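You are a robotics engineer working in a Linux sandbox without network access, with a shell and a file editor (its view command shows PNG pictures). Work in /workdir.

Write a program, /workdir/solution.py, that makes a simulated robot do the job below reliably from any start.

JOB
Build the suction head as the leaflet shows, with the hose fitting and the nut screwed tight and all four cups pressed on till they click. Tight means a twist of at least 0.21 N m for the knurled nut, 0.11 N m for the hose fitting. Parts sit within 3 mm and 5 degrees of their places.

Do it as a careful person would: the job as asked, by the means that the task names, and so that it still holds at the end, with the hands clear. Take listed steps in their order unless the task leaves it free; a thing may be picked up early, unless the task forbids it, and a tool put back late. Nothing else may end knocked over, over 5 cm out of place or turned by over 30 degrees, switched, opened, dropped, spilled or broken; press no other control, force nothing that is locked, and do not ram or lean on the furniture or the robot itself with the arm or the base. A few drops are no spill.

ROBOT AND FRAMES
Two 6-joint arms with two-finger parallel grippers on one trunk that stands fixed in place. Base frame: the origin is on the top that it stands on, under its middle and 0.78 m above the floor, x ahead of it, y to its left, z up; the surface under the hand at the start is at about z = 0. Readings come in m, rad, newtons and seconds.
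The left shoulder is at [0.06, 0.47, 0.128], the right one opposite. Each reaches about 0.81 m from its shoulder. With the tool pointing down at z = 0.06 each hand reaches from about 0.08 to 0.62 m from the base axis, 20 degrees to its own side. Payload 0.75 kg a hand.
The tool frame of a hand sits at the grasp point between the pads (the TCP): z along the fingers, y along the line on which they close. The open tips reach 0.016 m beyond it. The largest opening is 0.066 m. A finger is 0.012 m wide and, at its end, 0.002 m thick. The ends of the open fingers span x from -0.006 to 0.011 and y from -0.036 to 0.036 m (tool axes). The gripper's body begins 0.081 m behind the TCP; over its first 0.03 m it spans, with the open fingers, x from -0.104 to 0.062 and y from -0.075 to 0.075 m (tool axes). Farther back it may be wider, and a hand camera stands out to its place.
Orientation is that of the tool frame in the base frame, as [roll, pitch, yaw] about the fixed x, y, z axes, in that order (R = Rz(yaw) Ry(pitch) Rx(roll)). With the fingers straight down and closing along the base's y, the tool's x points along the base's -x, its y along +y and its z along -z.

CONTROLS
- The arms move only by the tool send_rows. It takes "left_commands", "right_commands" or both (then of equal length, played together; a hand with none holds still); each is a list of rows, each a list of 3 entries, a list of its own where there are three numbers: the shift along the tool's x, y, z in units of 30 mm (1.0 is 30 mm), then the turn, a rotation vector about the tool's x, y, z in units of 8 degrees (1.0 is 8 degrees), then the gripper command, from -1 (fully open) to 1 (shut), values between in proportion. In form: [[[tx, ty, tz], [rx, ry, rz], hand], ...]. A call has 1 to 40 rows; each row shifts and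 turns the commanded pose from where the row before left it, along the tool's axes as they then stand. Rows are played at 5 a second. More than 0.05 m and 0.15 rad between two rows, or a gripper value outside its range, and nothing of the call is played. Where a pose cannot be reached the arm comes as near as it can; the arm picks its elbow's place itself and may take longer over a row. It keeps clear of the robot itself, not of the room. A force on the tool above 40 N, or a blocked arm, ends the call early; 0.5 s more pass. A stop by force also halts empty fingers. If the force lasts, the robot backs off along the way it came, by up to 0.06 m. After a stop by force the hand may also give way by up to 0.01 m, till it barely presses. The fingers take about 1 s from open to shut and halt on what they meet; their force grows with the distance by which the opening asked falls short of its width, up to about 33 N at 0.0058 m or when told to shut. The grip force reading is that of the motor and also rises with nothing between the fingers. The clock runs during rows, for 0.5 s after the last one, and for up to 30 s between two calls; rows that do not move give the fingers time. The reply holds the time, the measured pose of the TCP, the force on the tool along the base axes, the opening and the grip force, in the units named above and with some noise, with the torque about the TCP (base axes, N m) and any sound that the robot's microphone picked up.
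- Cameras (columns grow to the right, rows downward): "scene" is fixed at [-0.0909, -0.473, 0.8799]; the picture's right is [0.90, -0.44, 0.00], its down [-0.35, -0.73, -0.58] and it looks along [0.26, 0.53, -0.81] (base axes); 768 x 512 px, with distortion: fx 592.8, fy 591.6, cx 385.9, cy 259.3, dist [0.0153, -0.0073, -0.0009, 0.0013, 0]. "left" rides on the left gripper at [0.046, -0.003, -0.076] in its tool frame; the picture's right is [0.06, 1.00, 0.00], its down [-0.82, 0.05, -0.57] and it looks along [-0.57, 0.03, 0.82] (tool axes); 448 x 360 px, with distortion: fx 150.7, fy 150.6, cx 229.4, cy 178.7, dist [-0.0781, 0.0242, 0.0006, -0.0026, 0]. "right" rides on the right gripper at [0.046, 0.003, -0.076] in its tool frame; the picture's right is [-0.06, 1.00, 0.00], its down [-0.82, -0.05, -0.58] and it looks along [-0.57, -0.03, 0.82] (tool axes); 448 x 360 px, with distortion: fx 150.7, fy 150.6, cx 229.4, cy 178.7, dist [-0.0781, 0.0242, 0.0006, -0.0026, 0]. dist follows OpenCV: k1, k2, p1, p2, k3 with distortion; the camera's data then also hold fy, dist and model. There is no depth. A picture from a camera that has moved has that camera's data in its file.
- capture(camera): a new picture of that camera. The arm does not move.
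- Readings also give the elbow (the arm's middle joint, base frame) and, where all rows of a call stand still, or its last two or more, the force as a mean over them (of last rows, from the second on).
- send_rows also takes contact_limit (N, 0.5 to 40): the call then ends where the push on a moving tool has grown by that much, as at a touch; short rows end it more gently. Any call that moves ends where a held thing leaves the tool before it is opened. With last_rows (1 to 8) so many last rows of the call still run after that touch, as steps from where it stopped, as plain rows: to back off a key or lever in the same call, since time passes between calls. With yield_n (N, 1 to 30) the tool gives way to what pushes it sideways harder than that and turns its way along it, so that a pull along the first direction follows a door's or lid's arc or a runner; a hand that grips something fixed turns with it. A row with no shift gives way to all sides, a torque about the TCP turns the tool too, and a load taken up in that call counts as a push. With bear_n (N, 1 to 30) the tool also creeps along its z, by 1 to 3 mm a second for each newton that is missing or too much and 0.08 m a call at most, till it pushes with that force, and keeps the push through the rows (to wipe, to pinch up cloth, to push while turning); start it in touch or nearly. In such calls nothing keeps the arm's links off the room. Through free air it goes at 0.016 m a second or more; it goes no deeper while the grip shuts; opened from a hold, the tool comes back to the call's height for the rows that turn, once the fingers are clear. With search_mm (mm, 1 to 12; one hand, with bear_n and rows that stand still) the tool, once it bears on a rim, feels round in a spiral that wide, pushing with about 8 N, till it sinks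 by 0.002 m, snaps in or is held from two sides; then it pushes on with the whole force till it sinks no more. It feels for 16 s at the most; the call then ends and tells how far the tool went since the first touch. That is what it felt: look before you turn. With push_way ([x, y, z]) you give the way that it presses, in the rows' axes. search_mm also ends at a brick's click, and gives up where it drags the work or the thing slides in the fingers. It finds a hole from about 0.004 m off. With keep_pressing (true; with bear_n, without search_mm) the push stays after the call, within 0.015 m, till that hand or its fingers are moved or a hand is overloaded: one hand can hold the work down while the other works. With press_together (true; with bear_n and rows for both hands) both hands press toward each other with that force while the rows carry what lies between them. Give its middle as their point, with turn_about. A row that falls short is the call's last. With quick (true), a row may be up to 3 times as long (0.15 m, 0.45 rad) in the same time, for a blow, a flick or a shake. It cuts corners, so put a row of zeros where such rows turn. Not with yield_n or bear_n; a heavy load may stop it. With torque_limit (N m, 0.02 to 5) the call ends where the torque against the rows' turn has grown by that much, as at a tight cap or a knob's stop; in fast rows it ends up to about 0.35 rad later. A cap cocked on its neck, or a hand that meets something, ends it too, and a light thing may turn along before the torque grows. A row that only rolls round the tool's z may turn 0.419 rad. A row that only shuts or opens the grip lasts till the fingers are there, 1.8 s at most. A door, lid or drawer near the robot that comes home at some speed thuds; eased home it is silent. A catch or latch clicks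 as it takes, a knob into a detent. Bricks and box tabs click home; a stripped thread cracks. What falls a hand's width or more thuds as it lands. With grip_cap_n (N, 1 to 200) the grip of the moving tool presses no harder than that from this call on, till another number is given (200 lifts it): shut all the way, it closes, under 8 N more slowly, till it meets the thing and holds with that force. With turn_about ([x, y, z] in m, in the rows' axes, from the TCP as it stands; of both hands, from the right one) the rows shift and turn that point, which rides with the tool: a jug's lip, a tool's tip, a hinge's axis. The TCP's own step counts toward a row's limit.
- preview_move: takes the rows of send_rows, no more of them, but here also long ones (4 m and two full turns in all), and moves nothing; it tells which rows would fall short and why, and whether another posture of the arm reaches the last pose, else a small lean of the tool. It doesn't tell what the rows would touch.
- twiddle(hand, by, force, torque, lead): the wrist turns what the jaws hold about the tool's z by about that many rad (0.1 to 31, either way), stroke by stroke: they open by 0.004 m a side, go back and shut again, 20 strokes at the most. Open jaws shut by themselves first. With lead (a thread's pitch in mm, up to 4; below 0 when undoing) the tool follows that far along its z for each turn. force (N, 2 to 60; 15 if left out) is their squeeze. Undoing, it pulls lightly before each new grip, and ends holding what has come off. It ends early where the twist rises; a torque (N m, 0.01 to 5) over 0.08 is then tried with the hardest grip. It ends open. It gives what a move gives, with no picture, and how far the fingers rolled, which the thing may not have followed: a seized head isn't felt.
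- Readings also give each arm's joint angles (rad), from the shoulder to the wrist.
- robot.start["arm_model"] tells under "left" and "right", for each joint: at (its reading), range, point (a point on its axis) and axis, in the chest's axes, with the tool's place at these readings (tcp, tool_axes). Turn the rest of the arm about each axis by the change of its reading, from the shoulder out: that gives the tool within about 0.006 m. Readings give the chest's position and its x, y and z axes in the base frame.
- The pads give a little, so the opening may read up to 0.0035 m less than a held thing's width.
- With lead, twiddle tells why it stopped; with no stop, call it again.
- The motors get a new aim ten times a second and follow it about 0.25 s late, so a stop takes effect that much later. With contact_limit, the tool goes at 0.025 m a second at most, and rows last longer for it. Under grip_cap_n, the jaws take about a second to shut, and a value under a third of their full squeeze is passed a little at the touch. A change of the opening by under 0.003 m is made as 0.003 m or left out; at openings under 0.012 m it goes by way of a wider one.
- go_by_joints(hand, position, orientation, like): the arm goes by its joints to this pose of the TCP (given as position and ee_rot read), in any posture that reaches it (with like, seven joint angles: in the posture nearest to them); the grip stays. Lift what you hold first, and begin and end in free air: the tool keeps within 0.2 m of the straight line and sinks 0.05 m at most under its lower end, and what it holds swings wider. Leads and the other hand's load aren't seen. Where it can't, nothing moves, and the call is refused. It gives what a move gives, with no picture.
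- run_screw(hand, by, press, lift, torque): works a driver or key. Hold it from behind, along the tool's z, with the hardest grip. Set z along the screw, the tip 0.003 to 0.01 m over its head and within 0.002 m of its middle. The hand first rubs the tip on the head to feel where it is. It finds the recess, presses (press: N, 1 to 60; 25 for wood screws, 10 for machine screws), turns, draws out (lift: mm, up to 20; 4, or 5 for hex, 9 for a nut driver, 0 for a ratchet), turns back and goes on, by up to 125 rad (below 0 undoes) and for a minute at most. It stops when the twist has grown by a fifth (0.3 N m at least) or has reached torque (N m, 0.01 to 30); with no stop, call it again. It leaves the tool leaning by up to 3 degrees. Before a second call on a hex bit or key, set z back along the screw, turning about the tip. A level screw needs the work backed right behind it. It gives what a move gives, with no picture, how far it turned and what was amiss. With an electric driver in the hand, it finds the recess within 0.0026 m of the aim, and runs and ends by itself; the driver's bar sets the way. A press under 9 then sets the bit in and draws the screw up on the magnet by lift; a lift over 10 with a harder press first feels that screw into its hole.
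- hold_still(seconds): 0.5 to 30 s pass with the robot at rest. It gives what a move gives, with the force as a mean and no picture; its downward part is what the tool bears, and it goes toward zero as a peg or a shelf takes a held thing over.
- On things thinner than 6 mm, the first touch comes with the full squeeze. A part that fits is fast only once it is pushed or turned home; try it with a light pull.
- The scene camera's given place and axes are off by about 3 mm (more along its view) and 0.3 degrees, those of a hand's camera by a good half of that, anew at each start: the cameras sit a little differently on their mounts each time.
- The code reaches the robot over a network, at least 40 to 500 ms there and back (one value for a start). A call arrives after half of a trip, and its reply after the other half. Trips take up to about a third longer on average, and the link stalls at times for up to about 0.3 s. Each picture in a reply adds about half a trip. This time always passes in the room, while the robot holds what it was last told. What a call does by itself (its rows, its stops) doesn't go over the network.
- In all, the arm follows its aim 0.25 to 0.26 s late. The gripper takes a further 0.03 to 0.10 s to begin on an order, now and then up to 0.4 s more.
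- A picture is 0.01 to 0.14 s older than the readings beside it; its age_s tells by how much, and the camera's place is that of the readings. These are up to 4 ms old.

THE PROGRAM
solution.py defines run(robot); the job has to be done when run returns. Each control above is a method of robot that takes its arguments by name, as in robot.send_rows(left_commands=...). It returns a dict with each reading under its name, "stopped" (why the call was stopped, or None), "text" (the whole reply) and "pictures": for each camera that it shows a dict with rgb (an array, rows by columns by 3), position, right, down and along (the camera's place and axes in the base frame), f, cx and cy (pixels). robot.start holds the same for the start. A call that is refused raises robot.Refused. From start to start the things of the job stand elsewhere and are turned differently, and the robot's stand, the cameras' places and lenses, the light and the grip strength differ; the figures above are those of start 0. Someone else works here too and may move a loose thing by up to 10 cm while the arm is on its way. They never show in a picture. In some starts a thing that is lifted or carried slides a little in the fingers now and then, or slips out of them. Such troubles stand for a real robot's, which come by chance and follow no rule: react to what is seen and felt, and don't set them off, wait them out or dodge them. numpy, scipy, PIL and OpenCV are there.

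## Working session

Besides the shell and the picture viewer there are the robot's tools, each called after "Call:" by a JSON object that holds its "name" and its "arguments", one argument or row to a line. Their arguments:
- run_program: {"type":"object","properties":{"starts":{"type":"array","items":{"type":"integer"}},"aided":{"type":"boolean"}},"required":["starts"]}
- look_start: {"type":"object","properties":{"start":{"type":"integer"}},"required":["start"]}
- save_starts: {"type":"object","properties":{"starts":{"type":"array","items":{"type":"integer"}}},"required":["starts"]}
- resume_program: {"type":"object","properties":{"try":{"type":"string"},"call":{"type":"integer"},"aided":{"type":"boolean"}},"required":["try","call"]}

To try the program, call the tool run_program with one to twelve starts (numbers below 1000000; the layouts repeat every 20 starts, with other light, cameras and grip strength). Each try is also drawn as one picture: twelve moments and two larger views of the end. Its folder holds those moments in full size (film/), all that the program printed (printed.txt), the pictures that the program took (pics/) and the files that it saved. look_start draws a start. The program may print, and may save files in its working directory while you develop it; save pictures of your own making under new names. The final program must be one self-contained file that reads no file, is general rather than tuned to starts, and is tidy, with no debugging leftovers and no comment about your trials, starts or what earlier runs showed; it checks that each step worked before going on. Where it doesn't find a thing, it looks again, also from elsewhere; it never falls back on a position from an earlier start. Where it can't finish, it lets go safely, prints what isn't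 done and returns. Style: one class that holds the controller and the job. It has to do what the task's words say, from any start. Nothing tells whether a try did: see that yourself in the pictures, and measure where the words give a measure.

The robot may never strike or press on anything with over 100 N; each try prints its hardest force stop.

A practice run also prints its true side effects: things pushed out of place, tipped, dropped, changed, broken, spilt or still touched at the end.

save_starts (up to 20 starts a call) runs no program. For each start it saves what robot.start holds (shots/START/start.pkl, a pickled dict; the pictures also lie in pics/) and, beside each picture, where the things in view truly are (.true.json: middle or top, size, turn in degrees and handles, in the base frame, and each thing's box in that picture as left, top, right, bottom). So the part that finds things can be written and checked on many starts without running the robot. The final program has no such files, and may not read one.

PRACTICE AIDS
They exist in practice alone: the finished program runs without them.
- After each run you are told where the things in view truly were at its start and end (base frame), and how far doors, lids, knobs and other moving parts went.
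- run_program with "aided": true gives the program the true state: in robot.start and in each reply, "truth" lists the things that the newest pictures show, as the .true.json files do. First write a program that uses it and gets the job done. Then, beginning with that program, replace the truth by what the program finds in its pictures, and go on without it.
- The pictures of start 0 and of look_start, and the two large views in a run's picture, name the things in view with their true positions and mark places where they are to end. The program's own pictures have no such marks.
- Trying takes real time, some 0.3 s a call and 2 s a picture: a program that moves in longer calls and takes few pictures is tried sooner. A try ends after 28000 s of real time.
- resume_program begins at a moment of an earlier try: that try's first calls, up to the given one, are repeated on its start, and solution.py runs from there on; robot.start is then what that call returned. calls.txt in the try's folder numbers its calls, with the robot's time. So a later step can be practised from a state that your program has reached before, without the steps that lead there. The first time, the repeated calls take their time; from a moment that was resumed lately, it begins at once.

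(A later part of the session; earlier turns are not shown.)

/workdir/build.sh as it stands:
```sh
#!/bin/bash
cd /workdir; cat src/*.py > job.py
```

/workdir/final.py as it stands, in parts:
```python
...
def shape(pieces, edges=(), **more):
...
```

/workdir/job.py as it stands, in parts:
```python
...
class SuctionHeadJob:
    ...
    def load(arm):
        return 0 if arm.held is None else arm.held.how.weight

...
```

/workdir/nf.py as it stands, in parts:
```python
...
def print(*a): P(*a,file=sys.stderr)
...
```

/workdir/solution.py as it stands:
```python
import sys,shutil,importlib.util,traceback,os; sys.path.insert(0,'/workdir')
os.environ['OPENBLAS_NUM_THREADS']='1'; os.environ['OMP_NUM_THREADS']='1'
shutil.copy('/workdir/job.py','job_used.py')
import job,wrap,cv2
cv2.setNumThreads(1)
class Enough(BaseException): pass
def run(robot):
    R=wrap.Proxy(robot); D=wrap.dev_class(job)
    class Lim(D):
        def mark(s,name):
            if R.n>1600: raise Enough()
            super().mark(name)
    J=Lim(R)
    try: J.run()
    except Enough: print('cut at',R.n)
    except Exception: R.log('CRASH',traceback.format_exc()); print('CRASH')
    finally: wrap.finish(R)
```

```bash
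cd /workdir; sed -n 195,235p runs/053_start309/log.txt | cut -c1-240
```

```text
[245 471s]    seen board 53:1.00 block 35:0.97 gasket 103:0.92 plate 42:0.87
[247 475s]    approach left 24.0 [ 0.   0.3 -0.6]
[248 475s]    seen board 48:1.00 block 32:0.88 gasket 96:0.92 plate 47:1.00
[250 479s]    approach left 18.0 [-0.9 -1.2  1.3]
[250 479s] line up stem
[253 484s] sunk stem 0.68 0.0
[257 489s]    seen board 68:1.00 block 51:0.86 gasket 107:0.94 plate 69:0.94
[257 489s]    shows stem 351 0.46 [ 0.8 -1.3 -0.4]
[258 490s] STEP put in the stems cpu 62
[260 493s]    seen board 153:0.87 block 0:0.00 gasket 0:0.00 plate 0:0.00
[262 495s]    seen board 39:1.00 block 0:0.00 gasket 0:0.00 plate 0:0.00
[262 495s] inspect stem 398 0.5 [202.2 260.9  12.3] [46.1 -0.9  6.8] 99
[262 495s] fetch stem left 1.63 60.0
[262 495s] route 13 -0.91 strain 0.0 q2 [-17.9 -25.  -11.  -21.1] q3 213.75 z 146.43
[264 501s]    seen board 146:1.00 block 19:1.00 gasket 12:0.83 plate 0:0.00
[264 501s]    shows stem 405 0.6 [ 0.3 -0.2 -0.6]
[266 505s]    approach left 14 [0.8 0.7 2.8]
[267 505s]    seen board 152:0.92 block 0:0.00 gasket 0:0.00 plate 0:0.00
[267 505s]    shows stem 495 0.62 [ 0.2 -0.1 -0.5]
[270 510s]    approach left 0 [ 0.   0.9 -0.6]
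[272 512s]    send_rows stopped in row 1 (left hand): the force on the tool passed its limit at 51 N (the readings are from after the stop) 
[272 512s]    shut 11.7
[272 512s] take stem gap 0.0117 centred by 7.23
[273 512s]    seen board 102:0.89 block 0:0.00 gasket 0:0.00 plate 0:0.00
[275 515s] route 5 -2.65 strain 0.0 q2 [-24.1 -30.1  76.5  76.5] q3 113.65 z 103.81
[277 520s]    seen board 79:0.86 block 67:0.96 gasket 97:0.62 plate 0:0.00
[279 523s]    approach left 24.0 [-1.  -0.4 -1.3]
[280 523s]    seen board 65:1.00 block 78:0.88 gasket 102:0.67 plate 0:0.00
[282 527s]    approach left 18.0 [ 0.4 -0.4  0.5]
[282 527s] line up stem
[288 541s] shake 0 from 2.88 to 1.96 [-43.6   0.1 -11. ]
[288 541s] sunk stem 1.96 0.0
[292 545s]    seen board 71:0.87 block 70:0.93 gasket 83:0.67 plate 0:0.00
[292 545s]    shows stem 416 0.55 [-1.7 -1.6 -0.9]
[293 546s] STEP put in the stems cpu 64
[295 549s]    seen board 215:0.94 block 36:0.94 gasket 39:0.97 plate 0:0.00
[297 550s]    seen board 229:0.99 block 70:0.64 gasket 60:0.70 plate 0:0.00
[297 550s] inspect stem 319 0.46 [424.3 309.8   6. ] [-0.7 -0.9  0.6] 0
[297 550s] fetch stem left 3.18 0.00011459665254114654
[299 558s]    seen board 40:1.00 block 0:0.00 gasket 0:0.00 plate 0:0.00
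[299 558s]    shows stem 328 0.49 [-0.9  0.6  0.9]
```

```bash
cd /workdir; cat ov.py | head -30; python3 ov.py 053_start309 264 267 273
```

```text
"""ov.py RUN n1 n2 ... : pictures with the fitted model drawn on"""
import sys,vw,job,cv2,numpy as np
from job import *
run=sys.argv[1]; ims=[]
for n in map(int,sys.argv[2:]):
    nxt=[m for m,f,p in vw.pairs(run) if m>=n][0]
    J,V=vw.views(run,nxt,nxt); v=V[0]; k=530/v.image.shape[1]*1.0
    for t in J.slabs:
        if not t.lost and t is not J.board and v.scores[t][0]>=30 and v.scores[t][1]<=.5: J.confirm(v,t)
    im=cv2.resize((v.image[...,::-1]**.8*255).astype(np.uint8),None,fx=k,fy=k,interpolation=cv2.INTER_CUBIC); C=J.where(v.camera)
    for t in J.slabs+J.parts:
        if t.lost: continue
        T=J.where(t); pts=outline(t.shape,apply(inv(T),C[:3,3]))[0][::2] if t in J.parts else J.edges_of(v,t)[:,:3]
        pts=apply(T,pts); pts=pts[J.visible(v,t,pts)] if len(pts) else pts
        for q in project(v.lens,apply(inv(C),pts)): cv2.circle(im,tuple(int(x) for x in (q+.5)*k),1,dict(block=(255,0,255),gasket=(0,255,255),plate=(255,128,0),board=(0,255,0)).get(t.kind,(255,255,0)),-1)
    cv2.putText(im,f'{nxt} '+' '.join(f'{t.kind[:3]} {c}:{s:.2f}' for t,(c,s) in v.scores.items()),(3,14),0,.45,(0,255,0),1)
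    im=im[:int(os.environ.get('H',300))] if (os:=__import__('os')) else im
    ims.append(np.pad(im,((0,int(os.environ.get("H",300))-im.shape[0]),(0,530-im.shape[1]),(0,0))))
while len(ims)%3: ims.append(ims[0]*0)
cv2.imwrite('v/ov.png',np.vstack([np.hstack(ims[i:i+3]) for i in range(0,len(ims),3)]))
```

View /workdir/v/ov.png

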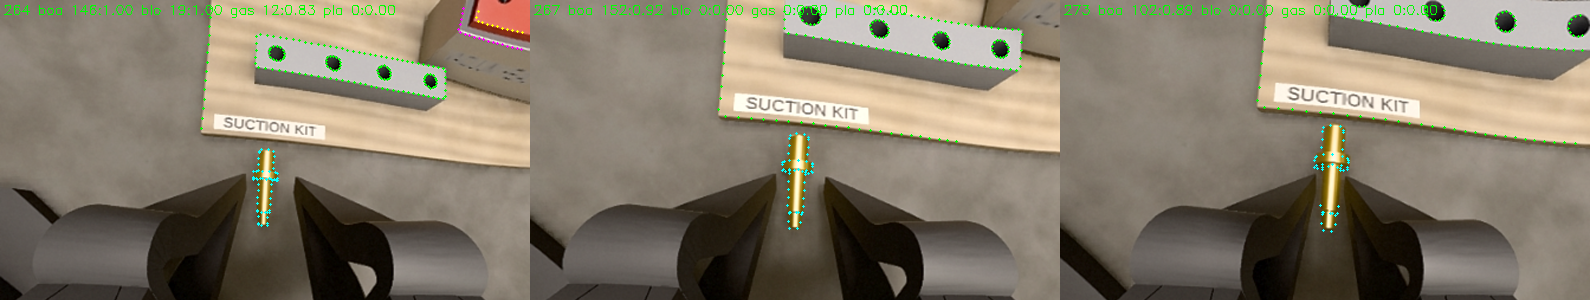

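```bash
cd /workdir; python3 mkfinal.py >/dev/null 2>&1; cmp final.py final_053.py && cp final.py solution.py && cmp solution.py final_053.py && echo same; ls runs | sed 's/.*start//' | sort -n | uniq | tail -30 | tr '\n' ' '
```

```text
same
290 291 292 293 294 295 296 297 298 299 300 301 302 303 304 305 306 307 308 309 310 311 312 313 314 315 316 317 318 321 
```

Call:
{"name": "run_program", "arguments": {
  "starts": [330,331,332,333,334,335,336,337,338,339,340,341]
}}

```text
start 330: the program ran to its end; ended at 1707 s after 835 calls; force stops 0; side effects: none; picture: runs/054_start330/film.png
truly, at the start (base frame, m): manifold block middle [0.232, -0.063, 0.037], turned -90.0 degrees; fibre gasket middle [0.367, 0.107, 0.016], turned -90.0 degrees; clamp plate middle [0.367, -0.143, 0.018], turned -90.0 degrees; cup stem middle [0.124, 0.124, 0.008], turned -95.0 degrees; cup stem middle [0.152, 0.176, 0.028], turned 28.0 degrees; cup stem middle [0.31, -0.046, 0.034], turned 155.0 degrees; cup stem middle [0.262, 0.131, 0.034], turned 144.0 degrees; bellows cup middle [0.146, -0.043, 0.012], turned 113.0 degrees; bellows cup middle [0.17, -0.137, 0.019], turned 36.0 degrees; bellows cup middle [0.302, -0.103, 0.019], turned 50.0 degrees; bellows cup middle [0.212, -0.303, 0.019], turned -132.0 degrees; knurled nut middle [0.321, 0.306, 0.016], turned 104.0 degrees; hose fitting middle [0.364, -0.348, 0.017], turned -74.0 degrees; suction head leaflet middle [0.525, 0.175, 0.133], turned -90.0 degrees; suction kit board middle [0.292, -0.018, 0.012], turned -90.0 degrees; letter m middle [0.511, -0.088, 0.03], turned -98.0 degrees
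truly, at the end (base frame, m): manifold block middle [0.231, -0.063, 0.037], turned -90.0 degrees; fibre gasket middle [0.231, -0.048, 0.039], turned -90.0 degrees; clamp plate middle [0.232, -0.048, 0.05], turned -90.0 degrees; cup stem middle [0.232, 0.036, 0.053], turned -48.0 degrees; cup stem middle [0.232, -0.004, 0.053], turned 33.0 degrees; cup stem middle [0.231, -0.132, 0.053], turned 160.0 degrees; cup stem middle [0.231, -0.092, 0.053], turned 130.0 degrees; bellows cup middle [0.232, 0.036, 0.084], turned 176.0 degrees; bellows cup middle [0.231, -0.092, 0.084], turned 76.0 degrees; bellows cup middle [0.232, -0.004, 0.084], turned 62.0 degrees; bellows cup middle [0.231, -0.132, 0.084], turned -124.0 degrees; knurled nut middle [0.231, -0.048, 0.064], turned 2.0 degrees; hose fitting middle [0.231, -0.17, 0.047], turned 89.0 degrees; letter a middle [0.59, -0.364, 0.072], turned -11.0 degrees; letter w middle [0.609, -0.434, 0.072], turned -101.0 degrees; letter r middle [0.591, -0.304, 0.072], turned -101.0 degrees
The suction head is built.

start 331: the program ran to its end; ended at 1359 s after 738 calls; force stops 0; side effects: none; picture: runs/054_start331/film.png
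truly, at the start (base frame, m): manifold block middle [0.232, -0.013, 0.037], turned -90.0 degrees; fibre gasket middle [0.367, 0.157, 0.016], turned -90.0 degrees; clamp plate middle [0.367, -0.093, 0.018], turned -90.0 degrees; cup stem middle [0.227, 0.369, 0.028], turned 160.0 degrees; cup stem middle [0.304, 0.058, 0.034], turned -88.0 degrees; cup stem middle [0.122, 0.109, 0.008], turned -89.0 degrees; cup stem middle [0.174, 0.023, 0.034], turned 67.0 degrees; bellows cup middle [0.311, -0.119, 0.019], turned 63.0 degrees; bellows cup middle [0.431, -0.163, 0.013], turned -168.0 degrees; bellows cup middle [0.309, -0.192, 0.019], turned -144.0 degrees; bellows cup middle [0.391, -0.307, 0.013], turned -23.0 degrees; knurled nut middle [0.357, 0.322, 0.016], turned 25.0 degrees; hose fitting middle [0.21, -0.272, 0.017], turned -140.0 degrees; suction kit board middle [0.292, 0.032, 0.012], turned -90.0 degrees; suction head leaflet middle [0.525, 0.225, 0.133], turned -90.0 degrees; letter m middle [0.511, -0.038, 0.03], turned -98.0 degrees
truly, at the end (base frame, m): manifold block middle [0.232, -0.011, 0.037], turned -90.0 degrees; fibre gasket middle [0.232, 0.005, 0.039], turned -90.0 degrees; clamp plate middle [0.231, 0.005, 0.05], turned 90.0 degrees; cup stem middle [0.232, 0.089, 0.053], turned 123.0 degrees; cup stem middle [0.231, -0.039, 0.053], turned -102.0 degrees; cup stem middle [0.232, 0.049, 0.053], turned 63.0 degrees; cup stem middle [0.231, -0.079, 0.053], turned 56.0 degrees; bellows cup middle [0.232, 0.089, 0.084], turned 74.0 degrees; bellows cup middle [0.232, 0.049, 0.084], turned -153.0 degrees; bellows cup middle [0.231, -0.039, 0.084], turned -121.0 degrees; bellows cup middle [0.231, -0.079, 0.084], turned 18.0 degrees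; knurled nut middle [0.232, 0.004, 0.064], turned -102.0 degrees; hose fitting middle [0.231, -0.118, 0.047], turned -27.0 degrees; suction head leaflet middle [0.525, 0.225, 0.133], turned -90.0 degrees; letter w middle [0.609, -0.384, 0.072], turned -101.0 degrees; letter a middle [0.59, -0.314, 0.072], turned -11.0 degrees
The suction head is built.

start 332: the program ran to its end; ended at 1758 s after 940 calls; force stops 0; side effects: none; picture: runs/054_start332/film.png
truly, at the start (base frame, m): manifold block middle [0.236, -0.173, 0.035], turned -13.0 degrees; fibre gasket middle [0.417, 0.057, 0.016], turned -90.0 degrees; clamp plate middle [0.417, -0.193, 0.018], turned -90.0 degrees; cup stem middle [0.226, 0.103, 0.034], turned -30.0 degrees; cup stem middle [0.362, 0.071, 0.034], turned 30.0 degrees; cup stem middle [0.414, 0.27, 0.028], turned -152.0 degrees; cup stem middle [0.309, 0.074, 0.034], turned -132.0 degrees; bellows cup middle [0.271, -0.294, 0.019], turned -55.0 degrees; bellows cup middle [0.224, -0.363, 0.019], turned -38.0 degrees; bellows cup middle [0.344, -0.298, 0.019], turned -172.0 degrees; bellows cup middle [0.495, -0.374, 0.013], turned 91.0 degrees; knurled nut middle [0.399, 0.217, 0.016], turned -34.0 degrees; hose fitting middle [0.36, -0.394, 0.017], turned -24.0 degrees; letter a middle [0.64, -0.414, 0.072], turned -11.0 degrees; letter r middle [0.641, -0.354, 0.072], turned -101.0 degrees; letter w middle [0.659, -0.484, 0.072], turned -101.0 degrees
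truly, at the end (base frame, m): manifold block middle [0.246, -0.09, 0.037], turned -90.0 degrees; fibre gasket middle [0.246, -0.075, 0.039], turned 90.0 degrees; clamp plate middle [0.247, -0.074, 0.05], turned -90.0 degrees; cup stem middle [0.246, -0.03, 0.053], turned 9.0 degrees; cup stem middle [0.246, -0.158, 0.053], turned 151.0 degrees; cup stem middle [0.246, 0.009, 0.053], turned 164.0 degrees; cup stem middle [0.246, -0.118, 0.053], turned -15.0 degrees; bellows cup middle [0.246, 0.009, 0.084], turned -48.0 degrees; bellows cup middle [0.246, -0.118, 0.084], turned 86.0 degrees; bellows cup middle [0.246, -0.03, 0.084], turned -142.0 degrees; bellows cup middle [0.246, -0.158, 0.084], turned -142.0 degrees; knurled nut middle [0.246, -0.075, 0.064], turned -44.0 degrees; hose fitting middle [0.246, -0.197, 0.047], turned -101.0 degrees; letter a middle [0.64, -0.414, 0.072], turned -11.0 degrees; letter w middle [0.659, -0.484, 0.072], turned -101.0 degrees; letter r middle [0.641, -0.354, 0.072], turned -101.0 degrees
The suction head is built.

start 333: the program ran to its end; ended at 1337 s after 701 calls; force stops 0; side effects: none; picture: runs/054_start333/film.png
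truly, at the start (base frame, m): manifold block middle [0.157, -0.031, 0.035], turned -104.0 degrees; fibre gasket middle [0.367, 0.107, 0.016], turned -90.0 degrees; clamp plate middle [0.367, -0.143, 0.018], turned -90.0 degrees; cup stem middle [0.311, 0.212, 0.034], turned -99.0 degrees; cup stem middle [0.271, -0.004, 0.034], turned 110.0 degrees; cup stem middle [0.369, 0.353, 0.008], turned 164.0 degrees; cup stem middle [0.185, 0.267, 0.034], turned -99.0 degrees; bellows cup middle [0.42, -0.175, 0.019], turned 169.0 degrees; bellows cup middle [0.176, -0.374, 0.012], turned -158.0 degrees; bellows cup middle [0.245, -0.371, 0.012], turned -125.0 degrees; bellows cup middle [0.349, -0.286, 0.019], turned 129.0 degrees; knurled nut middle [0.291, 0.265, 0.016], turned -54.0 degrees; hose fitting middle [0.177, -0.198, 0.017], turned 75.0 degrees; suction head leaflet middle [0.525, 0.175, 0.133], turned -90.0 degrees; suction kit board middle [0.292, -0.018, 0.012], turned -90.0 degrees; letter m middle [0.511, -0.088, 0.03], turned -98.0 degrees
truly, at the end (base frame, m): manifold block middle [0.197, -0.026, 0.037], turned -91.0 degrees; fibre gasket middle [0.197, -0.011, 0.039], turned -91.0 degrees; clamp plate middle [0.198, -0.01, 0.05], turned -91.0 degrees; cup stem middle [0.197, -0.054, 0.053], turned -127.0 degrees; cup stem middle [0.196, -0.094, 0.053], turned 113.0 degrees; cup stem middle [0.199, 0.074, 0.053], turned -57.0 degrees; cup stem middle [0.198, 0.034, 0.053], turned -106.0 degrees; bellows cup middle [0.199, 0.074, 0.084], turned -152.0 degrees; bellows cup middle [0.196, -0.094, 0.084], turned -148.0 degrees; bellows cup middle [0.197, -0.054, 0.084], turned 124.0 degrees; bellows cup middle [0.198, 0.034, 0.084], turned -178.0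 degrees; knurled nut middle [0.197, -0.011, 0.064], turned -130.0 degrees; hose fitting middle [0.196, -0.133, 0.047], turned -22.0 degrees; letter a middle [0.59, -0.364, 0.072], turned -11.0 degrees; letter w middle [0.609, -0.434, 0.072], turned -101.0 degrees; letter r middle [0.591, -0.304, 0.072], turned -101.0 degrees
The suction head is built.

start 334: the program ran to its end; ended at 1273 s after 683 calls; force stops 0; side effects: none; picture: runs/054_start334/film.png
truly, at the start (base frame, m): manifold block middle [0.192, -0.04, 0.035], turned -170.0 degrees; fibre gasket middle [0.356, 0.061, 0.016], turned -90.0 degrees; clamp plate middle [0.357, -0.189, 0.018], turned -90.0 degrees; cup stem middle [0.226, 0.306, 0.008], turned 17.0 degrees; cup stem middle [0.173, -0.146, 0.034], turned -95.0 degrees; cup stem middle [0.364, 0.236, 0.034], turned 116.0 degrees; cup stem middle [0.298, 0.14, 0.034], turned 95.0 degrees; bellows cup middle [0.227, -0.384, 0.019], turned -20.0 degrees; bellows cup middle [0.239, -0.205, 0.019], turned -72.0 degrees; bellows cup middle [0.206, -0.303, 0.019], turned -136.0 degrees; bellows cup middle [0.431, -0.258, 0.012], turned 80.0 degrees; knurled nut middle [0.258, 0.096, 0.016], turned 56.0 degrees; hose fitting middle [0.369, -0.361, 0.017], turned -138.0 degrees; suction head leaflet middle [0.525, 0.125, 0.133], turned -90.0 degrees; letter r middle [0.591, -0.354, 0.072], turned -101.0 degrees; letter m middle [0.511, -0.138, 0.03], turned -98.0 degrees
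truly, at the end (base frame, m): manifold block middle [0.262, -0.055, 0.037], turned -90.0 degrees; fibre gasket middle [0.262, -0.041, 0.039], turned -90.0 degrees; clamp plate middle [0.262, -0.039, 0.05], turned -90.0 degrees; cup stem middle [0.263, 0.044, 0.053], turned 31.0 degrees; cup stem middle [0.262, -0.124, 0.053], turned -107.0 degrees; cup stem middle [0.263, 0.004, 0.053], turned 120.0 degrees; bellows cup middle [0.262, -0.124, 0.084], turned 9.0 degrees; bellows cup middle [0.263, 0.044, 0.084], turned -59.0 degrees; bellows cup middle [0.262, -0.084, 0.084], turned -127.0 degrees; bellows cup middle [0.263, 0.004, 0.084], turned -41.0 degrees; knurled nut middle [0.262, -0.04, 0.064], turned 48.0 degrees; hose fitting middle [0.262, -0.162, 0.047], turned 33.0 degrees; letter a middle [0.59, -0.414, 0.072], turned -11.0 degrees; letter w middle [0.609, -0.484, 0.072], turned -101.0 degrees; letter r middle [0.591, -0.354, 0.072], turned -101.0 degrees; letter box middle [0.616, -0.433, 0.047], turned -102.0 degrees
The suction head is built.

start 335: the program ran to its end; ended at 1236 s after 684 calls; force stops 0; side effects: none; picture: runs/054_start335/film.png
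truly, at the start (base frame, m): manifold block middle [0.251, -0.071, 0.037], turned 88.0 degrees; fibre gasket middle [0.417, 0.107, 0.016], turned -90.0 degrees; clamp plate middle [0.417, -0.143, 0.018], turned -90.0 degrees; cup stem middle [0.443, 0.277, 0.034], turned 94.0 degrees; cup stem middle [0.227, 0.296, 0.034], turned 72.0 degrees; cup stem middle [0.353, -0.028, 0.034], turned -63.0 degrees; cup stem middle [0.371, 0.085, 0.034], turned 95.0 degrees; bellows cup middle [0.353, -0.372, 0.012], turned 169.0 degrees; bellows cup middle [0.356, -0.094, 0.019], turned -2.0 degrees; bellows cup middle [0.355, -0.227, 0.019], turned 149.0 degrees; bellows cup middle [0.396, -0.366, 0.012], turned 4.0 degrees; knurled nut middle [0.342, 0.214, 0.016], turned 5.0 degrees; hose fitting middle [0.433, -0.288, 0.017], turned -112.0 degrees; suction kit board middle [0.342, -0.018, 0.012], turned -90.0 degrees; suction head leaflet middle [0.575, 0.175, 0.133], turned -90.0 degrees; letter m middle [0.561, -0.088, 0.03], turned -98.0 degrees
truly, at the end (base frame, m): manifold block middle [0.251, -0.069, 0.037], turned 89.0 degrees; fibre gasket middle [0.251, -0.085, 0.039], turned -91.0 degrees; clamp plate middle [0.251, -0.083, 0.05], turned -91.0 degrees; cup stem middle [0.252, -0.04, 0.053], turned 114.0 degrees; cup stem middle [0.252, 0.0, 0.053], turned 50.0 degrees; cup stem middle [0.248, -0.168, 0.053], turned -63.0 degrees; bellows cup middle [0.248, -0.168, 0.084], turned 114.0 degrees; bellows cup middle [0.252, 0.0, 0.084], turned 14.0 degrees; bellows cup middle [0.252, -0.04, 0.084], turned -180.0 degrees; bellows cup middle [0.25, -0.128, 0.084], turned -43.0 degrees; knurled nut middle [0.25, -0.084, 0.064], turned -64.0 degrees; hose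 fitting middle [0.253, 0.038, 0.047], turned 102.0 degrees; letter a middle [0.64, -0.364, 0.072], turned -11.0 degrees; letter w middle [0.659, -0.434, 0.072], turned -101.0 degrees; letter r middle [0.641, -0.304, 0.072], turned -101.0 degrees
The suction head is built.

start 336: the program ran to its end; ended at 1426 s after 770 calls; force stops 0; side effects: none; picture: runs/054_start336/film.png
truly, at the start (base frame, m): manifold block middle [0.282, -0.113, 0.037], turned -90.0 degrees; fibre gasket middle [0.417, 0.057, 0.016], turned -90.0 degrees; clamp plate middle [0.417, -0.193, 0.018], turned -90.0 degrees; cup stem middle [0.229, 0.203, 0.034], turned -113.0 degrees; cup stem middle [0.351, -0.094, 0.034], turned 82.0 degrees; cup stem middle [0.348, 0.082, 0.034], turned 82.0 degrees; cup stem middle [0.348, 0.247, 0.034], turned 45.0 degrees; bellows cup middle [0.485, -0.404, 0.012], turned 108.0 degrees; bellows cup middle [0.353, -0.316, 0.019], turned 174.0 degrees; bellows cup middle [0.347, -0.232, 0.019], turned 176.0 degrees; bellows cup middle [0.416, -0.351, 0.019], turned 24.0 degrees; knurled nut middle [0.28, 0.247, 0.016], turned 27.0 degrees; hose fitting middle [0.485, -0.283, 0.011], turned -31.0 degrees; suction kit board middle [0.342, -0.068, 0.012], turned -90.0 degrees; suction head leaflet middle [0.575, 0.125, 0.133], turned -90.0 degrees; letter m middle [0.561, -0.138, 0.03], turned -98.0 degrees
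truly, at the end (base frame, m): manifold block middle [0.28, -0.115, 0.037], turned -90.0 degrees; fibre gasket middle [0.28, -0.101, 0.039], turned -90.0 degrees; clamp plate middle [0.281, -0.1, 0.05], turned -90.0 degrees; cup stem middle [0.28, -0.056, 0.053], turned -125.0 degrees; cup stem middle [0.28, -0.184, 0.053], turned 78.0 degrees; cup stem middle [0.281, -0.016, 0.053], turned 13.0 degrees; bellows cup middle [0.28, -0.184, 0.084], turned 44.0 degrees; bellows cup middle [0.28, -0.056, 0.084], turned -154.0 degrees; bellows cup middle [0.281, -0.016, 0.084], turned -157.0 degrees; bellows cup middle [0.28, -0.144, 0.084], turned 64.0 degrees; knurled nut middle [0.28, -0.1, 0.064], turned -29.0 degrees; hose fitting middle [0.279, -0.222, 0.047], turned 19.0 degrees; letter a middle [0.64, -0.414, 0.072], turned -11.0 degrees; letter w middle [0.659, -0.484, 0.072], turned -101.0 degrees; letter r middle [0.641, -0.354, 0.072], turned -101.0 degrees
The suction head is built.

start 337: the program ran to its end; ended at 1228 s after 633 calls; force stops 0; side effects: none; picture: runs/054_start337/film.png
truly, at the start (base frame, m): manifold block middle [0.232, -0.063, 0.037], turned -90.0 degrees; fibre gasket middle [0.367, 0.107, 0.016], turned -90.0 degrees; clamp plate middle [0.367, -0.143, 0.018], turned -90.0 degrees; cup stem middle [0.258, 0.093, 0.034], turned 98.0 degrees; cup stem middle [0.317, -0.049, 0.034], turned 120.0 degrees; cup stem middle [0.314, -0.149, 0.034], turned 156.0 degrees; cup stem middle [0.318, 0.031, 0.034], turned 135.0 degrees; bellows cup middle [0.269, -0.262, 0.019], turned -157.0 degrees; bellows cup middle [0.406, -0.29, 0.019], turned -151.0 degrees; bellows cup middle [0.431, -0.22, 0.013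], turned 50.0 degrees; bellows cup middle [0.166, -0.162, 0.019], turned 58.0 degrees; knurled nut middle [0.315, 0.307, 0.016], turned -170.0 degrees; hose fitting middle [0.239, -0.347, 0.017], turned -127.0 degrees; suction kit board middle [0.292, -0.018, 0.012], turned -90.0 degrees; suction head leaflet middle [0.525, 0.175, 0.133], turned -90.0 degrees; letter m middle [0.511, -0.088, 0.03], turned -98.0 degrees
truly, at the end (base frame, m): manifold block middle [0.23, -0.066, 0.037], turned -91.0 degrees; fibre gasket middle [0.23, -0.051, 0.039], turned -91.0 degrees; clamp plate middle [0.23, -0.05, 0.05], turned -91.0 degrees; cup stem middle [0.232, 0.033, 0.053], turned 87.0 degrees; cup stem middle [0.23, -0.095, 0.053], turned 128.0 degrees; cup stem middle [0.229, -0.135, 0.053], turned 161.0 degrees; cup stem middle [0.231, -0.007, 0.053], turned 121.0 degrees; bellows cup middle [0.23, -0.095, 0.084], turned -134.0 degrees; bellows cup middle [0.229, -0.135, 0.084], turned -110.0 degrees; bellows cup middle [0.231, -0.007, 0.084], turned 66.0 degrees; bellows cup middle [0.232, 0.033, 0.084], turned 103.0 degrees; knurled nut middle [0.23, -0.051, 0.064], turned 103.0 degrees; hose fitting middle [0.229, -0.173, 0.047], turned -147.0 degrees; letter a middle [0.59, -0.364, 0.072], turned -11.0 degrees; letter w middle [0.609, -0.434, 0.072], turned -101.0 degrees; letter r middle [0.591, -0.304, 0.072], turned -101.0 degrees
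The suction head is built.

start 338: the program ran to its end; ended at 1323 s after 695 calls; force stops 0; side effects: none; picture: runs/054_start338/film.png
truly, at the start (base frame, m): manifold block middle [0.193, -0.082, 0.035], turned -26.0 degrees; fibre gasket middle [0.367, 0.057, 0.016], turned -90.0 degrees; clamp plate middle [0.367, -0.193, 0.018], turned -90.0 degrees; cup stem middle [0.302, 0.255, 0.034], turned 89.0 degrees; cup stem middle [0.187, 0.208, 0.034], turned 127.0 degrees; cup stem middle [0.122, 0.051, 0.008], turned 92.0 degrees; cup stem middle [0.227, -0.186, 0.034], turned 64.0 degrees; bellows cup middle [0.324, -0.354, 0.019], turned -157.0 degrees; bellows cup middle [0.19, -0.381, 0.019], turned 135.0 degrees; bellows cup middle [0.194, -0.285, 0.019], turned -78.0 degrees; bellows cup middle [0.402, -0.328, 0.019], turned 148.0 degrees; knurled nut middle [0.347, 0.253, 0.016], turned 43.0 degrees; hose fitting middle [0.292, -0.191, 0.017], turned 20.0 degrees; suction head leaflet middle [0.525, 0.125, 0.133], turned -90.0 degrees; suction kit board middle [0.292, -0.068, 0.012], turned -90.0 degrees; letter m middle [0.511, -0.138, 0.03], turned -98.0 degrees
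truly, at the end (base frame, m): manifold block middle [0.274, -0.012, 0.037], turned -91.0 degrees; fibre gasket middle [0.274, 0.002, 0.039], turned -91.0 degrees; clamp plate middle [0.273, 0.002, 0.05], turned -91.0 degrees; cup stem middle [0.275, 0.087, 0.053], turned 73.0 degrees; cup stem middle [0.274, 0.047, 0.053], turned 130.0 degrees; cup stem middle [0.272, -0.081, 0.053], turned 67.0 degrees; bellows cup middle [0.273, -0.041, 0.084], turned -127.0 degrees; bellows cup middle [0.272, -0.081, 0.084], turned 158.0 degrees; bellows cup middle [0.275, 0.087, 0.084], turned -120.0 degrees; bellows cup middle [0.274, 0.047, 0.084], turned -168.0 degrees; knurled nut middle [0.274, 0.003, 0.064], turned -37.0 degrees; hose fitting middle [0.272, -0.119, 0.047], turned -31.0 degrees; letter a middle [0.59, -0.414, 0.072], turned -11.0 degrees; letter w middle [0.609, -0.484, 0.072], turned -101.0 degrees; letter r middle [0.591, -0.354, 0.072], turned -101.0 degrees; letter box middle [0.616, -0.433, 0.047], turned -102.0 degrees
The suction head is built.

start 339: the program ran to its end; ended at 1706 s after 862 calls; force stops 0; side effects: none; picture: runs/054_start339/film.png
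truly, at the start (base frame, m): manifold block middle [0.209, -0.13, 0.037], turned -70.0 degrees; fibre gasket middle [0.367, 0.057, 0.016], turned -90.0 degrees; clamp plate middle [0.367, -0.193, 0.018], turned -90.0 degrees; cup stem middle [0.204, 0.036, 0.034], turned -66.0 degrees; cup stem middle [0.18, 0.184, 0.034], turned 25.0 degrees; cup stem middle [0.166, 0.304, 0.008], turned 2.0 degrees; cup stem middle [0.252, 0.302, 0.008], turned 170.0 degrees; bellows cup middle [0.31, -0.015, 0.019], turned 65.0 degrees; bellows cup middle [0.233, -0.407, 0.013], turned -50.0 degrees; bellows cup middle [0.388, -0.396, 0.019], turned -127.0 degrees; bellows cup middle [0.315, -0.422, 0.013], turned -14.0 degrees; knurled nut middle [0.343, 0.241, 0.016], turned 170.0 degrees; hose fitting middle [0.417, -0.207, 0.017], turned 179.0 degrees; suction kit board middle [0.292, -0.068, 0.012], turned -90.0 degrees; letter r middle [0.591, -0.354, 0.072], turned -101.0 degrees; suction head leaflet middle [0.526, 0.121, 0.133], turned -90.0 degrees
truly, at the end (base frame, m): manifold block middle [0.24, -0.084, 0.037], turned -101.0 degrees; fibre gasket middle [0.242, -0.069, 0.039], turned 79.0 degrees; clamp plate middle [0.243, -0.069, 0.05], turned -101.0 degrees; cup stem middle [0.227, -0.151, 0.053], turned -81.0 degrees; cup stem middle [0.235, -0.112, 0.053], turned -4.0 degrees; cup stem middle [0.258, 0.013, 0.053], turned 88.0 degrees; cup stem middle [0.251, -0.026, 0.053], turned -16.0 degrees; bellows cup middle [0.258, 0.013, 0.084], turned 131.0 degrees; bellows cup middle [0.235, -0.112, 0.084], turned -4.0 degrees; bellows cup middle [0.251, -0.026, 0.084], turned -29.0 degrees; bellows cup middle [0.227, -0.151, 0.084], turned -52.0 degrees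; knurled nut middle [0.243, -0.069, 0.064], turned 92.0 degrees; hose fitting middle [0.22, -0.189, 0.047], turned 30.0 degrees; letter a middle [0.59, -0.414, 0.072], turned -11.0 degrees; letter w middle [0.609, -0.484, 0.072], turned -101.0 degrees; letter r middle [0.591, -0.354, 0.072], turned -101.0 degrees
The suction head is built.

start 340: the program ran to its end; ended at 1121 s after 598 calls; force stops 0; side effects: none; picture: runs/054_start340/film.png
truly, at the start (base frame, m): manifold block middle [0.228, -0.022, 0.037], turned -90.0 degrees; fibre gasket middle [0.363, 0.148, 0.016], turned -90.0 degrees; clamp plate middle [0.364, -0.102, 0.018], turned -90.0 degrees; cup stem middle [0.155, 0.266, 0.012], turned -152.0 degrees; cup stem middle [0.29, 0.349, 0.034], turned -143.0 degrees; cup stem middle [0.164, -0.005, 0.034], turned -14.0 degrees; cup stem middle [0.294, -0.024, 0.034], turned -139.0 degrees; bellows cup middle [0.307, 0.083, 0.019], turned 64.0 degrees; bellows cup middle [0.171, -0.293, 0.019], turned 78.0 degrees; bellows cup middle [0.305, -0.191, 0.019], turned -17.0 degrees; bellows cup middle [0.207, -0.175, 0.019], turned 96.0 degrees; knurled nut middle [0.276, 0.286, 0.016], turned -76.0 degrees; hose fitting middle [0.297, -0.293, 0.017], turned -164.0 degrees; suction kit board middle [0.288, 0.023, 0.012], turned -90.0 degrees; letter m middle [0.511, -0.038, 0.03], turned -98.0 degrees; suction head leaflet middle [0.525, 0.225, 0.133], turned -90.0 degrees
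truly, at the end (base frame, m): manifold block middle [0.226, -0.02, 0.037], turned -91.0 degrees; fibre gasket middle [0.226, -0.005, 0.039], turned -91.0 degrees; clamp plate middle [0.226, -0.005, 0.05], turned -91.0 degrees; cup stem middle [0.227, 0.038, 0.053], turned 143.0 degrees; cup stem middle [0.228, 0.079, 0.053], turned 177.0 degrees; cup stem middle [0.226, -0.049, 0.053], turned -27.0 degrees; cup stem middle [0.226, -0.089, 0.053], turned -131.0 degrees; bellows cup middle [0.228, 0.079, 0.084], turned 47.0 degrees; bellows cup middle [0.226, -0.089, 0.084], turned 89.0 degrees; bellows cup middle [0.226, -0.049, 0.084], turned 10.0 degrees; bellows cup middle [0.227, 0.038, 0.084], turned 114.0 degrees; knurled nut middle [0.226, -0.005, 0.064], turned -162.0 degrees; hose fitting middle [0.225, -0.127, 0.047], turned 29.0 degrees; suction head leaflet middle [0.525, 0.225, 0.133], turned -90.0 degrees; letter w middle [0.609, -0.384, 0.072], turned -101.0 degrees; letter a middle [0.59, -0.314, 0.072], turned -11.0 degrees
The suction head is built.

start 341: the program ran to its end; ended at 2092 s after 993 calls; force stops 0; side effects: none; picture: runs/054_start341/film.png
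truly, at the start (base frame, m): manifold block middle [0.281, -0.002, 0.037], turned -116.0 degrees; fibre gasket middle [0.417, 0.107, 0.016], turned -90.0 degrees; clamp plate middle [0.417, -0.143, 0.018], turned -90.0 degrees; cup stem middle [0.297, 0.295, 0.034], turned -4.0 degrees; cup stem middle [0.351, 0.352, 0.008], turned 163.0 degrees; cup stem middle [0.332, 0.212, 0.034], turned 57.0 degrees; cup stem middle [0.247, 0.32, 0.028], turned 17.0 degrees; bellows cup middle [0.291, -0.257, 0.019], turned 177.0 degrees; bellows cup middle [0.305, -0.323, 0.019], turned 60.0 degrees; bellows cup middle [0.457, -0.31, 0.019], turned 83.0 degrees; bellows cup middle [0.235, -0.371, 0.012], turned -173.0 degrees; knurled nut middle [0.434, 0.248, 0.016], turned 61.0 degrees; hose fitting middle [0.204, -0.195, 0.014], turned -171.0 degrees; suction kit board middle [0.342, -0.018, 0.012], turned -90.0 degrees; suction head leaflet middle [0.575, 0.175, 0.133], turned -90.0 degrees; letter m middle [0.561, -0.088, 0.03], turned -98.0 degrees
truly, at the end (base frame, m): manifold block middle [0.278, -0.003, 0.037], turned -114.0 degrees; fibre gasket middle [0.284, 0.011, 0.039], turned -114.0 degrees; clamp plate middle [0.283, 0.011, 0.05], turned -115.0 degrees; cup stem middle [0.266, -0.029, 0.053], turned -94.0 degrees; cup stem middle [0.318, 0.087, 0.053], turned -11.0 degrees; cup stem middle [0.249, -0.066, 0.053], turned -58.0 degrees; cup stem middle [0.302, 0.051, 0.053], turned 2.0 degrees; bellows cup middle [0.318, 0.087, 0.084], turned 161.0 degrees; bellows cup middle [0.266, -0.029, 0.084], turned 96.0 degrees; bellows cup middle [0.302, 0.051, 0.084], turned 121.0 degrees; bellows cup middle [0.249, -0.066, 0.084], turned -174.0 degrees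; knurled nut middle [0.284, 0.011, 0.064], turned -37.0 degrees; hose fitting middle [0.234, -0.101, 0.047], turned -139.0 degrees; letter a middle [0.64, -0.364, 0.072], turned -11.0 degrees; letter w middle [0.659, -0.434, 0.072], turned -101.0 degrees; letter r middle [0.641, -0.304, 0.072], turned -101.0 degrees
The suction head is built.
```

```bash
cd /workdir; cmp solution.py final_053.py && cmp solution.py runs/054_start341/solution.py && echo same; cat lastp.py; for r in runs/054_*; do echo $r: $(cat $r/printed.txt | tr '\n' '|'); done; python3 lastp.py 054
```

```text
same
import sys,glob,os,cv2,numpy as np
ims=[]
for d in sorted(glob.glob(f'runs/{sys.argv[1]}_start*')):
    if len(sys.argv)>2 and d.split('start')[-1] not in sys.argv[2:]: continue
    p=sorted(glob.glob(d+'/pics/*.png'),key=lambda p:int(os.path.basename(p).split('_')[0]))[-1]
    im=cv2.resize(cv2.imread(p),(400,321)); cv2.putText(im,d.split('start')[-1],(4,18),0,.6,(0,255,0),2); ims.append(im)
ims+=[ims[0]*0]*(-len(ims)%4)
cv2.imwrite('v/a.png',np.vstack([np.hstack(ims[i:i+4]) for i in range(0,len(ims),4)]))
runs/054_start330: The suction head is built.|
runs/054_start331: The suction head is built.|
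runs/054_start332: The suction head is built.|
runs/054_start333: The suction head is built.|
runs/054_start334: The suction head is built.|
runs/054_start335: The suction head is built.|
runs/054_start336: The suction head is built.|
runs/054_start337: The suction head is built.|
runs/054_start338: The suction head is built.|
runs/054_start339: The suction head is built.|
runs/054_start340: The suction head is built.|
runs/054_start341: The suction head is built.|
```

View /workdir/v/a.png

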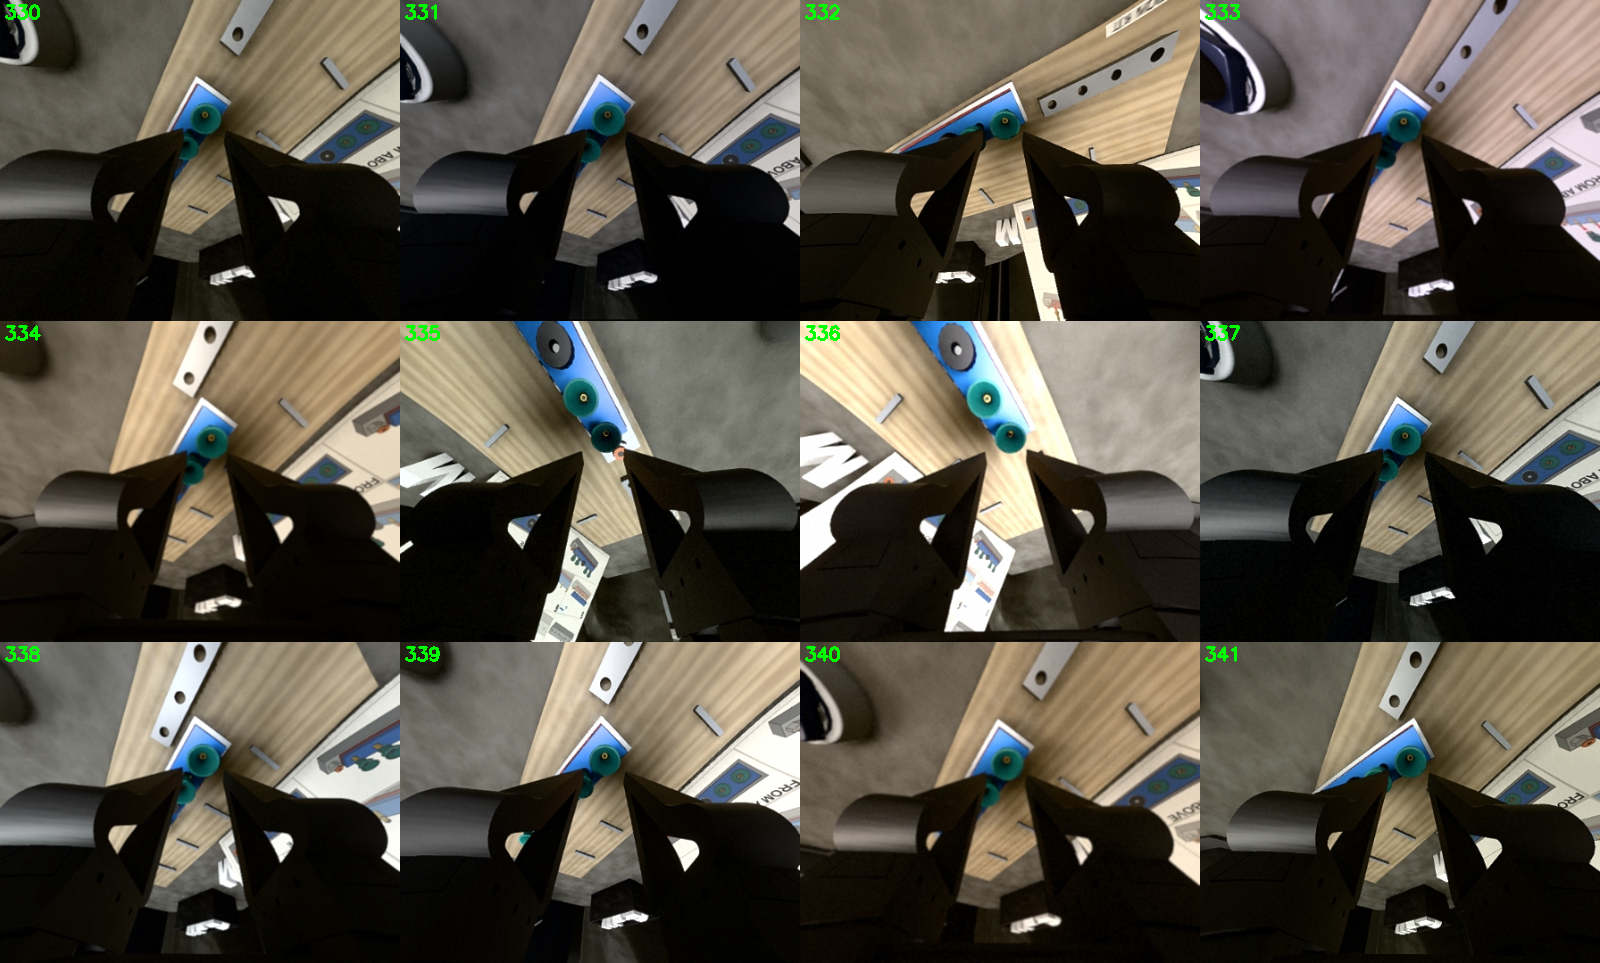

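```bash
cd /workdir; ls runs/054_start341 runs/054_start341/film; python3 - <<'E'
import pickle
c=pickle.load(open('runs/054_start341/calls.pkl','rb'))
print(type(c),len(c))
x=c if isinstance(c,list) else list(c.items())
for e in x[:3]: print(str(e)[:400])
E
grep -v -E "^[0-9]+ [0-9.]+ s (send_rows|go_by_joints|capture|hold_still|preview_move|twiddle)$" runs/054_start341/calls.txt | head; awk '{print $4}' runs/054_start341/calls.txt | sort | uniq -c; cat seq.py
```

```text
runs/054_start341:
calls.txt
film
film.png
pics
printed.txt
solution.py

runs/054_start341/film:
00_0s.png
01_48s.png
02_165s.png
03_257s.png
04_455s.png
05_641s.png
06_838s.png
07_919s.png
08_1253s.png
09_1552s.png
10_1910s.png
11_2092s.png
    266 capture
      5 go_by_joints
    722 send_rows
import sys,glob,os,cv2,numpy as np
d='runs/'+sys.argv[1]
P=sorted(glob.glob(d+'/pics/*.png'),key=lambda p:int(os.path.basename(p).split('_')[0]))
P=[p for p in P if '/000_' not in p]
caps=[(int(l.split()[0]),l.split()[1]) for l in open(d+'/calls.txt') if 'capture' in l]
sel=eval(sys.argv[2]); ims=[]
for k in sel:
    im=cv2.resize(cv2.imread(P[k]),(320,257)); cv2.putText(im,f'{k} c{caps[k][0]} {caps[k][1]}s',(4,16),0,.5,(0,255,0),1); ims.append(im)
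ims+=[ims[0]*0]*(-len(ims)%5)
cv2.imwrite('v/a.png',np.vstack([np.hstack(ims[i:i+5]) for i in range(0,len(ims),5)])); print(len(P),len(caps),[ (k,caps[k][0]) for k,p in enumerate(P) if 'scene' in p])Traceback (most recent call last):
  File "<stdin>", line 2, in <module>
FileNotFoundError: [Errno 2] No such file or directory: 'runs/054_start341/calls.pkl'
```

```bash
cd /workdir; python3 - <<'E'
import glob,cv2,numpy as np
ims=[]
for d in sorted(glob.glob('runs/054_start*')):
    p=sorted(glob.glob(d+'/film/*.png'))[-1]
    im=cv2.imread(p); im=cv2.resize(im,(500,int(500*im.shape[0]/im.shape[1])),interpolation=cv2.INTER_AREA)
    cv2.putText(im,d[-3:],(4,20),0,.7,(0,255,0),2); ims.append(im)
cv2.imwrite('v/a.png',np.vstack([np.hstack(ims[i:i+3]) for i in range(0,12,3)]))
E
cat full.py; grep -n "slipped" final.py | head -20
```

```text
import sys,shutil,importlib.util,traceback,os; sys.path.insert(0,'/workdir')
os.environ['OPENBLAS_NUM_THREADS']='1'; os.environ['OMP_NUM_THREADS']='1'
shutil.copy('/workdir/job.py','job_used.py')
import job,wrap,cv2
cv2.setNumThreads(1)
class Enough(BaseException): pass
def run(robot):
    R=wrap.Proxy(robot); D=wrap.dev_class(job)
    class Lim(D):
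        def mark(s,name):
            if R.n>1600: raise Enough()
            super().mark(name)
    J=Lim(R)
    try: J.run()
    except Enough: print('cut at',R.n)
    except Exception: R.log('CRASH',traceback.format_exc()); print('CRASH')
    finally: wrap.finish(R)
1036:            raise RuntimeError(f'the {thing.kind} slipped out of the fingers')
```

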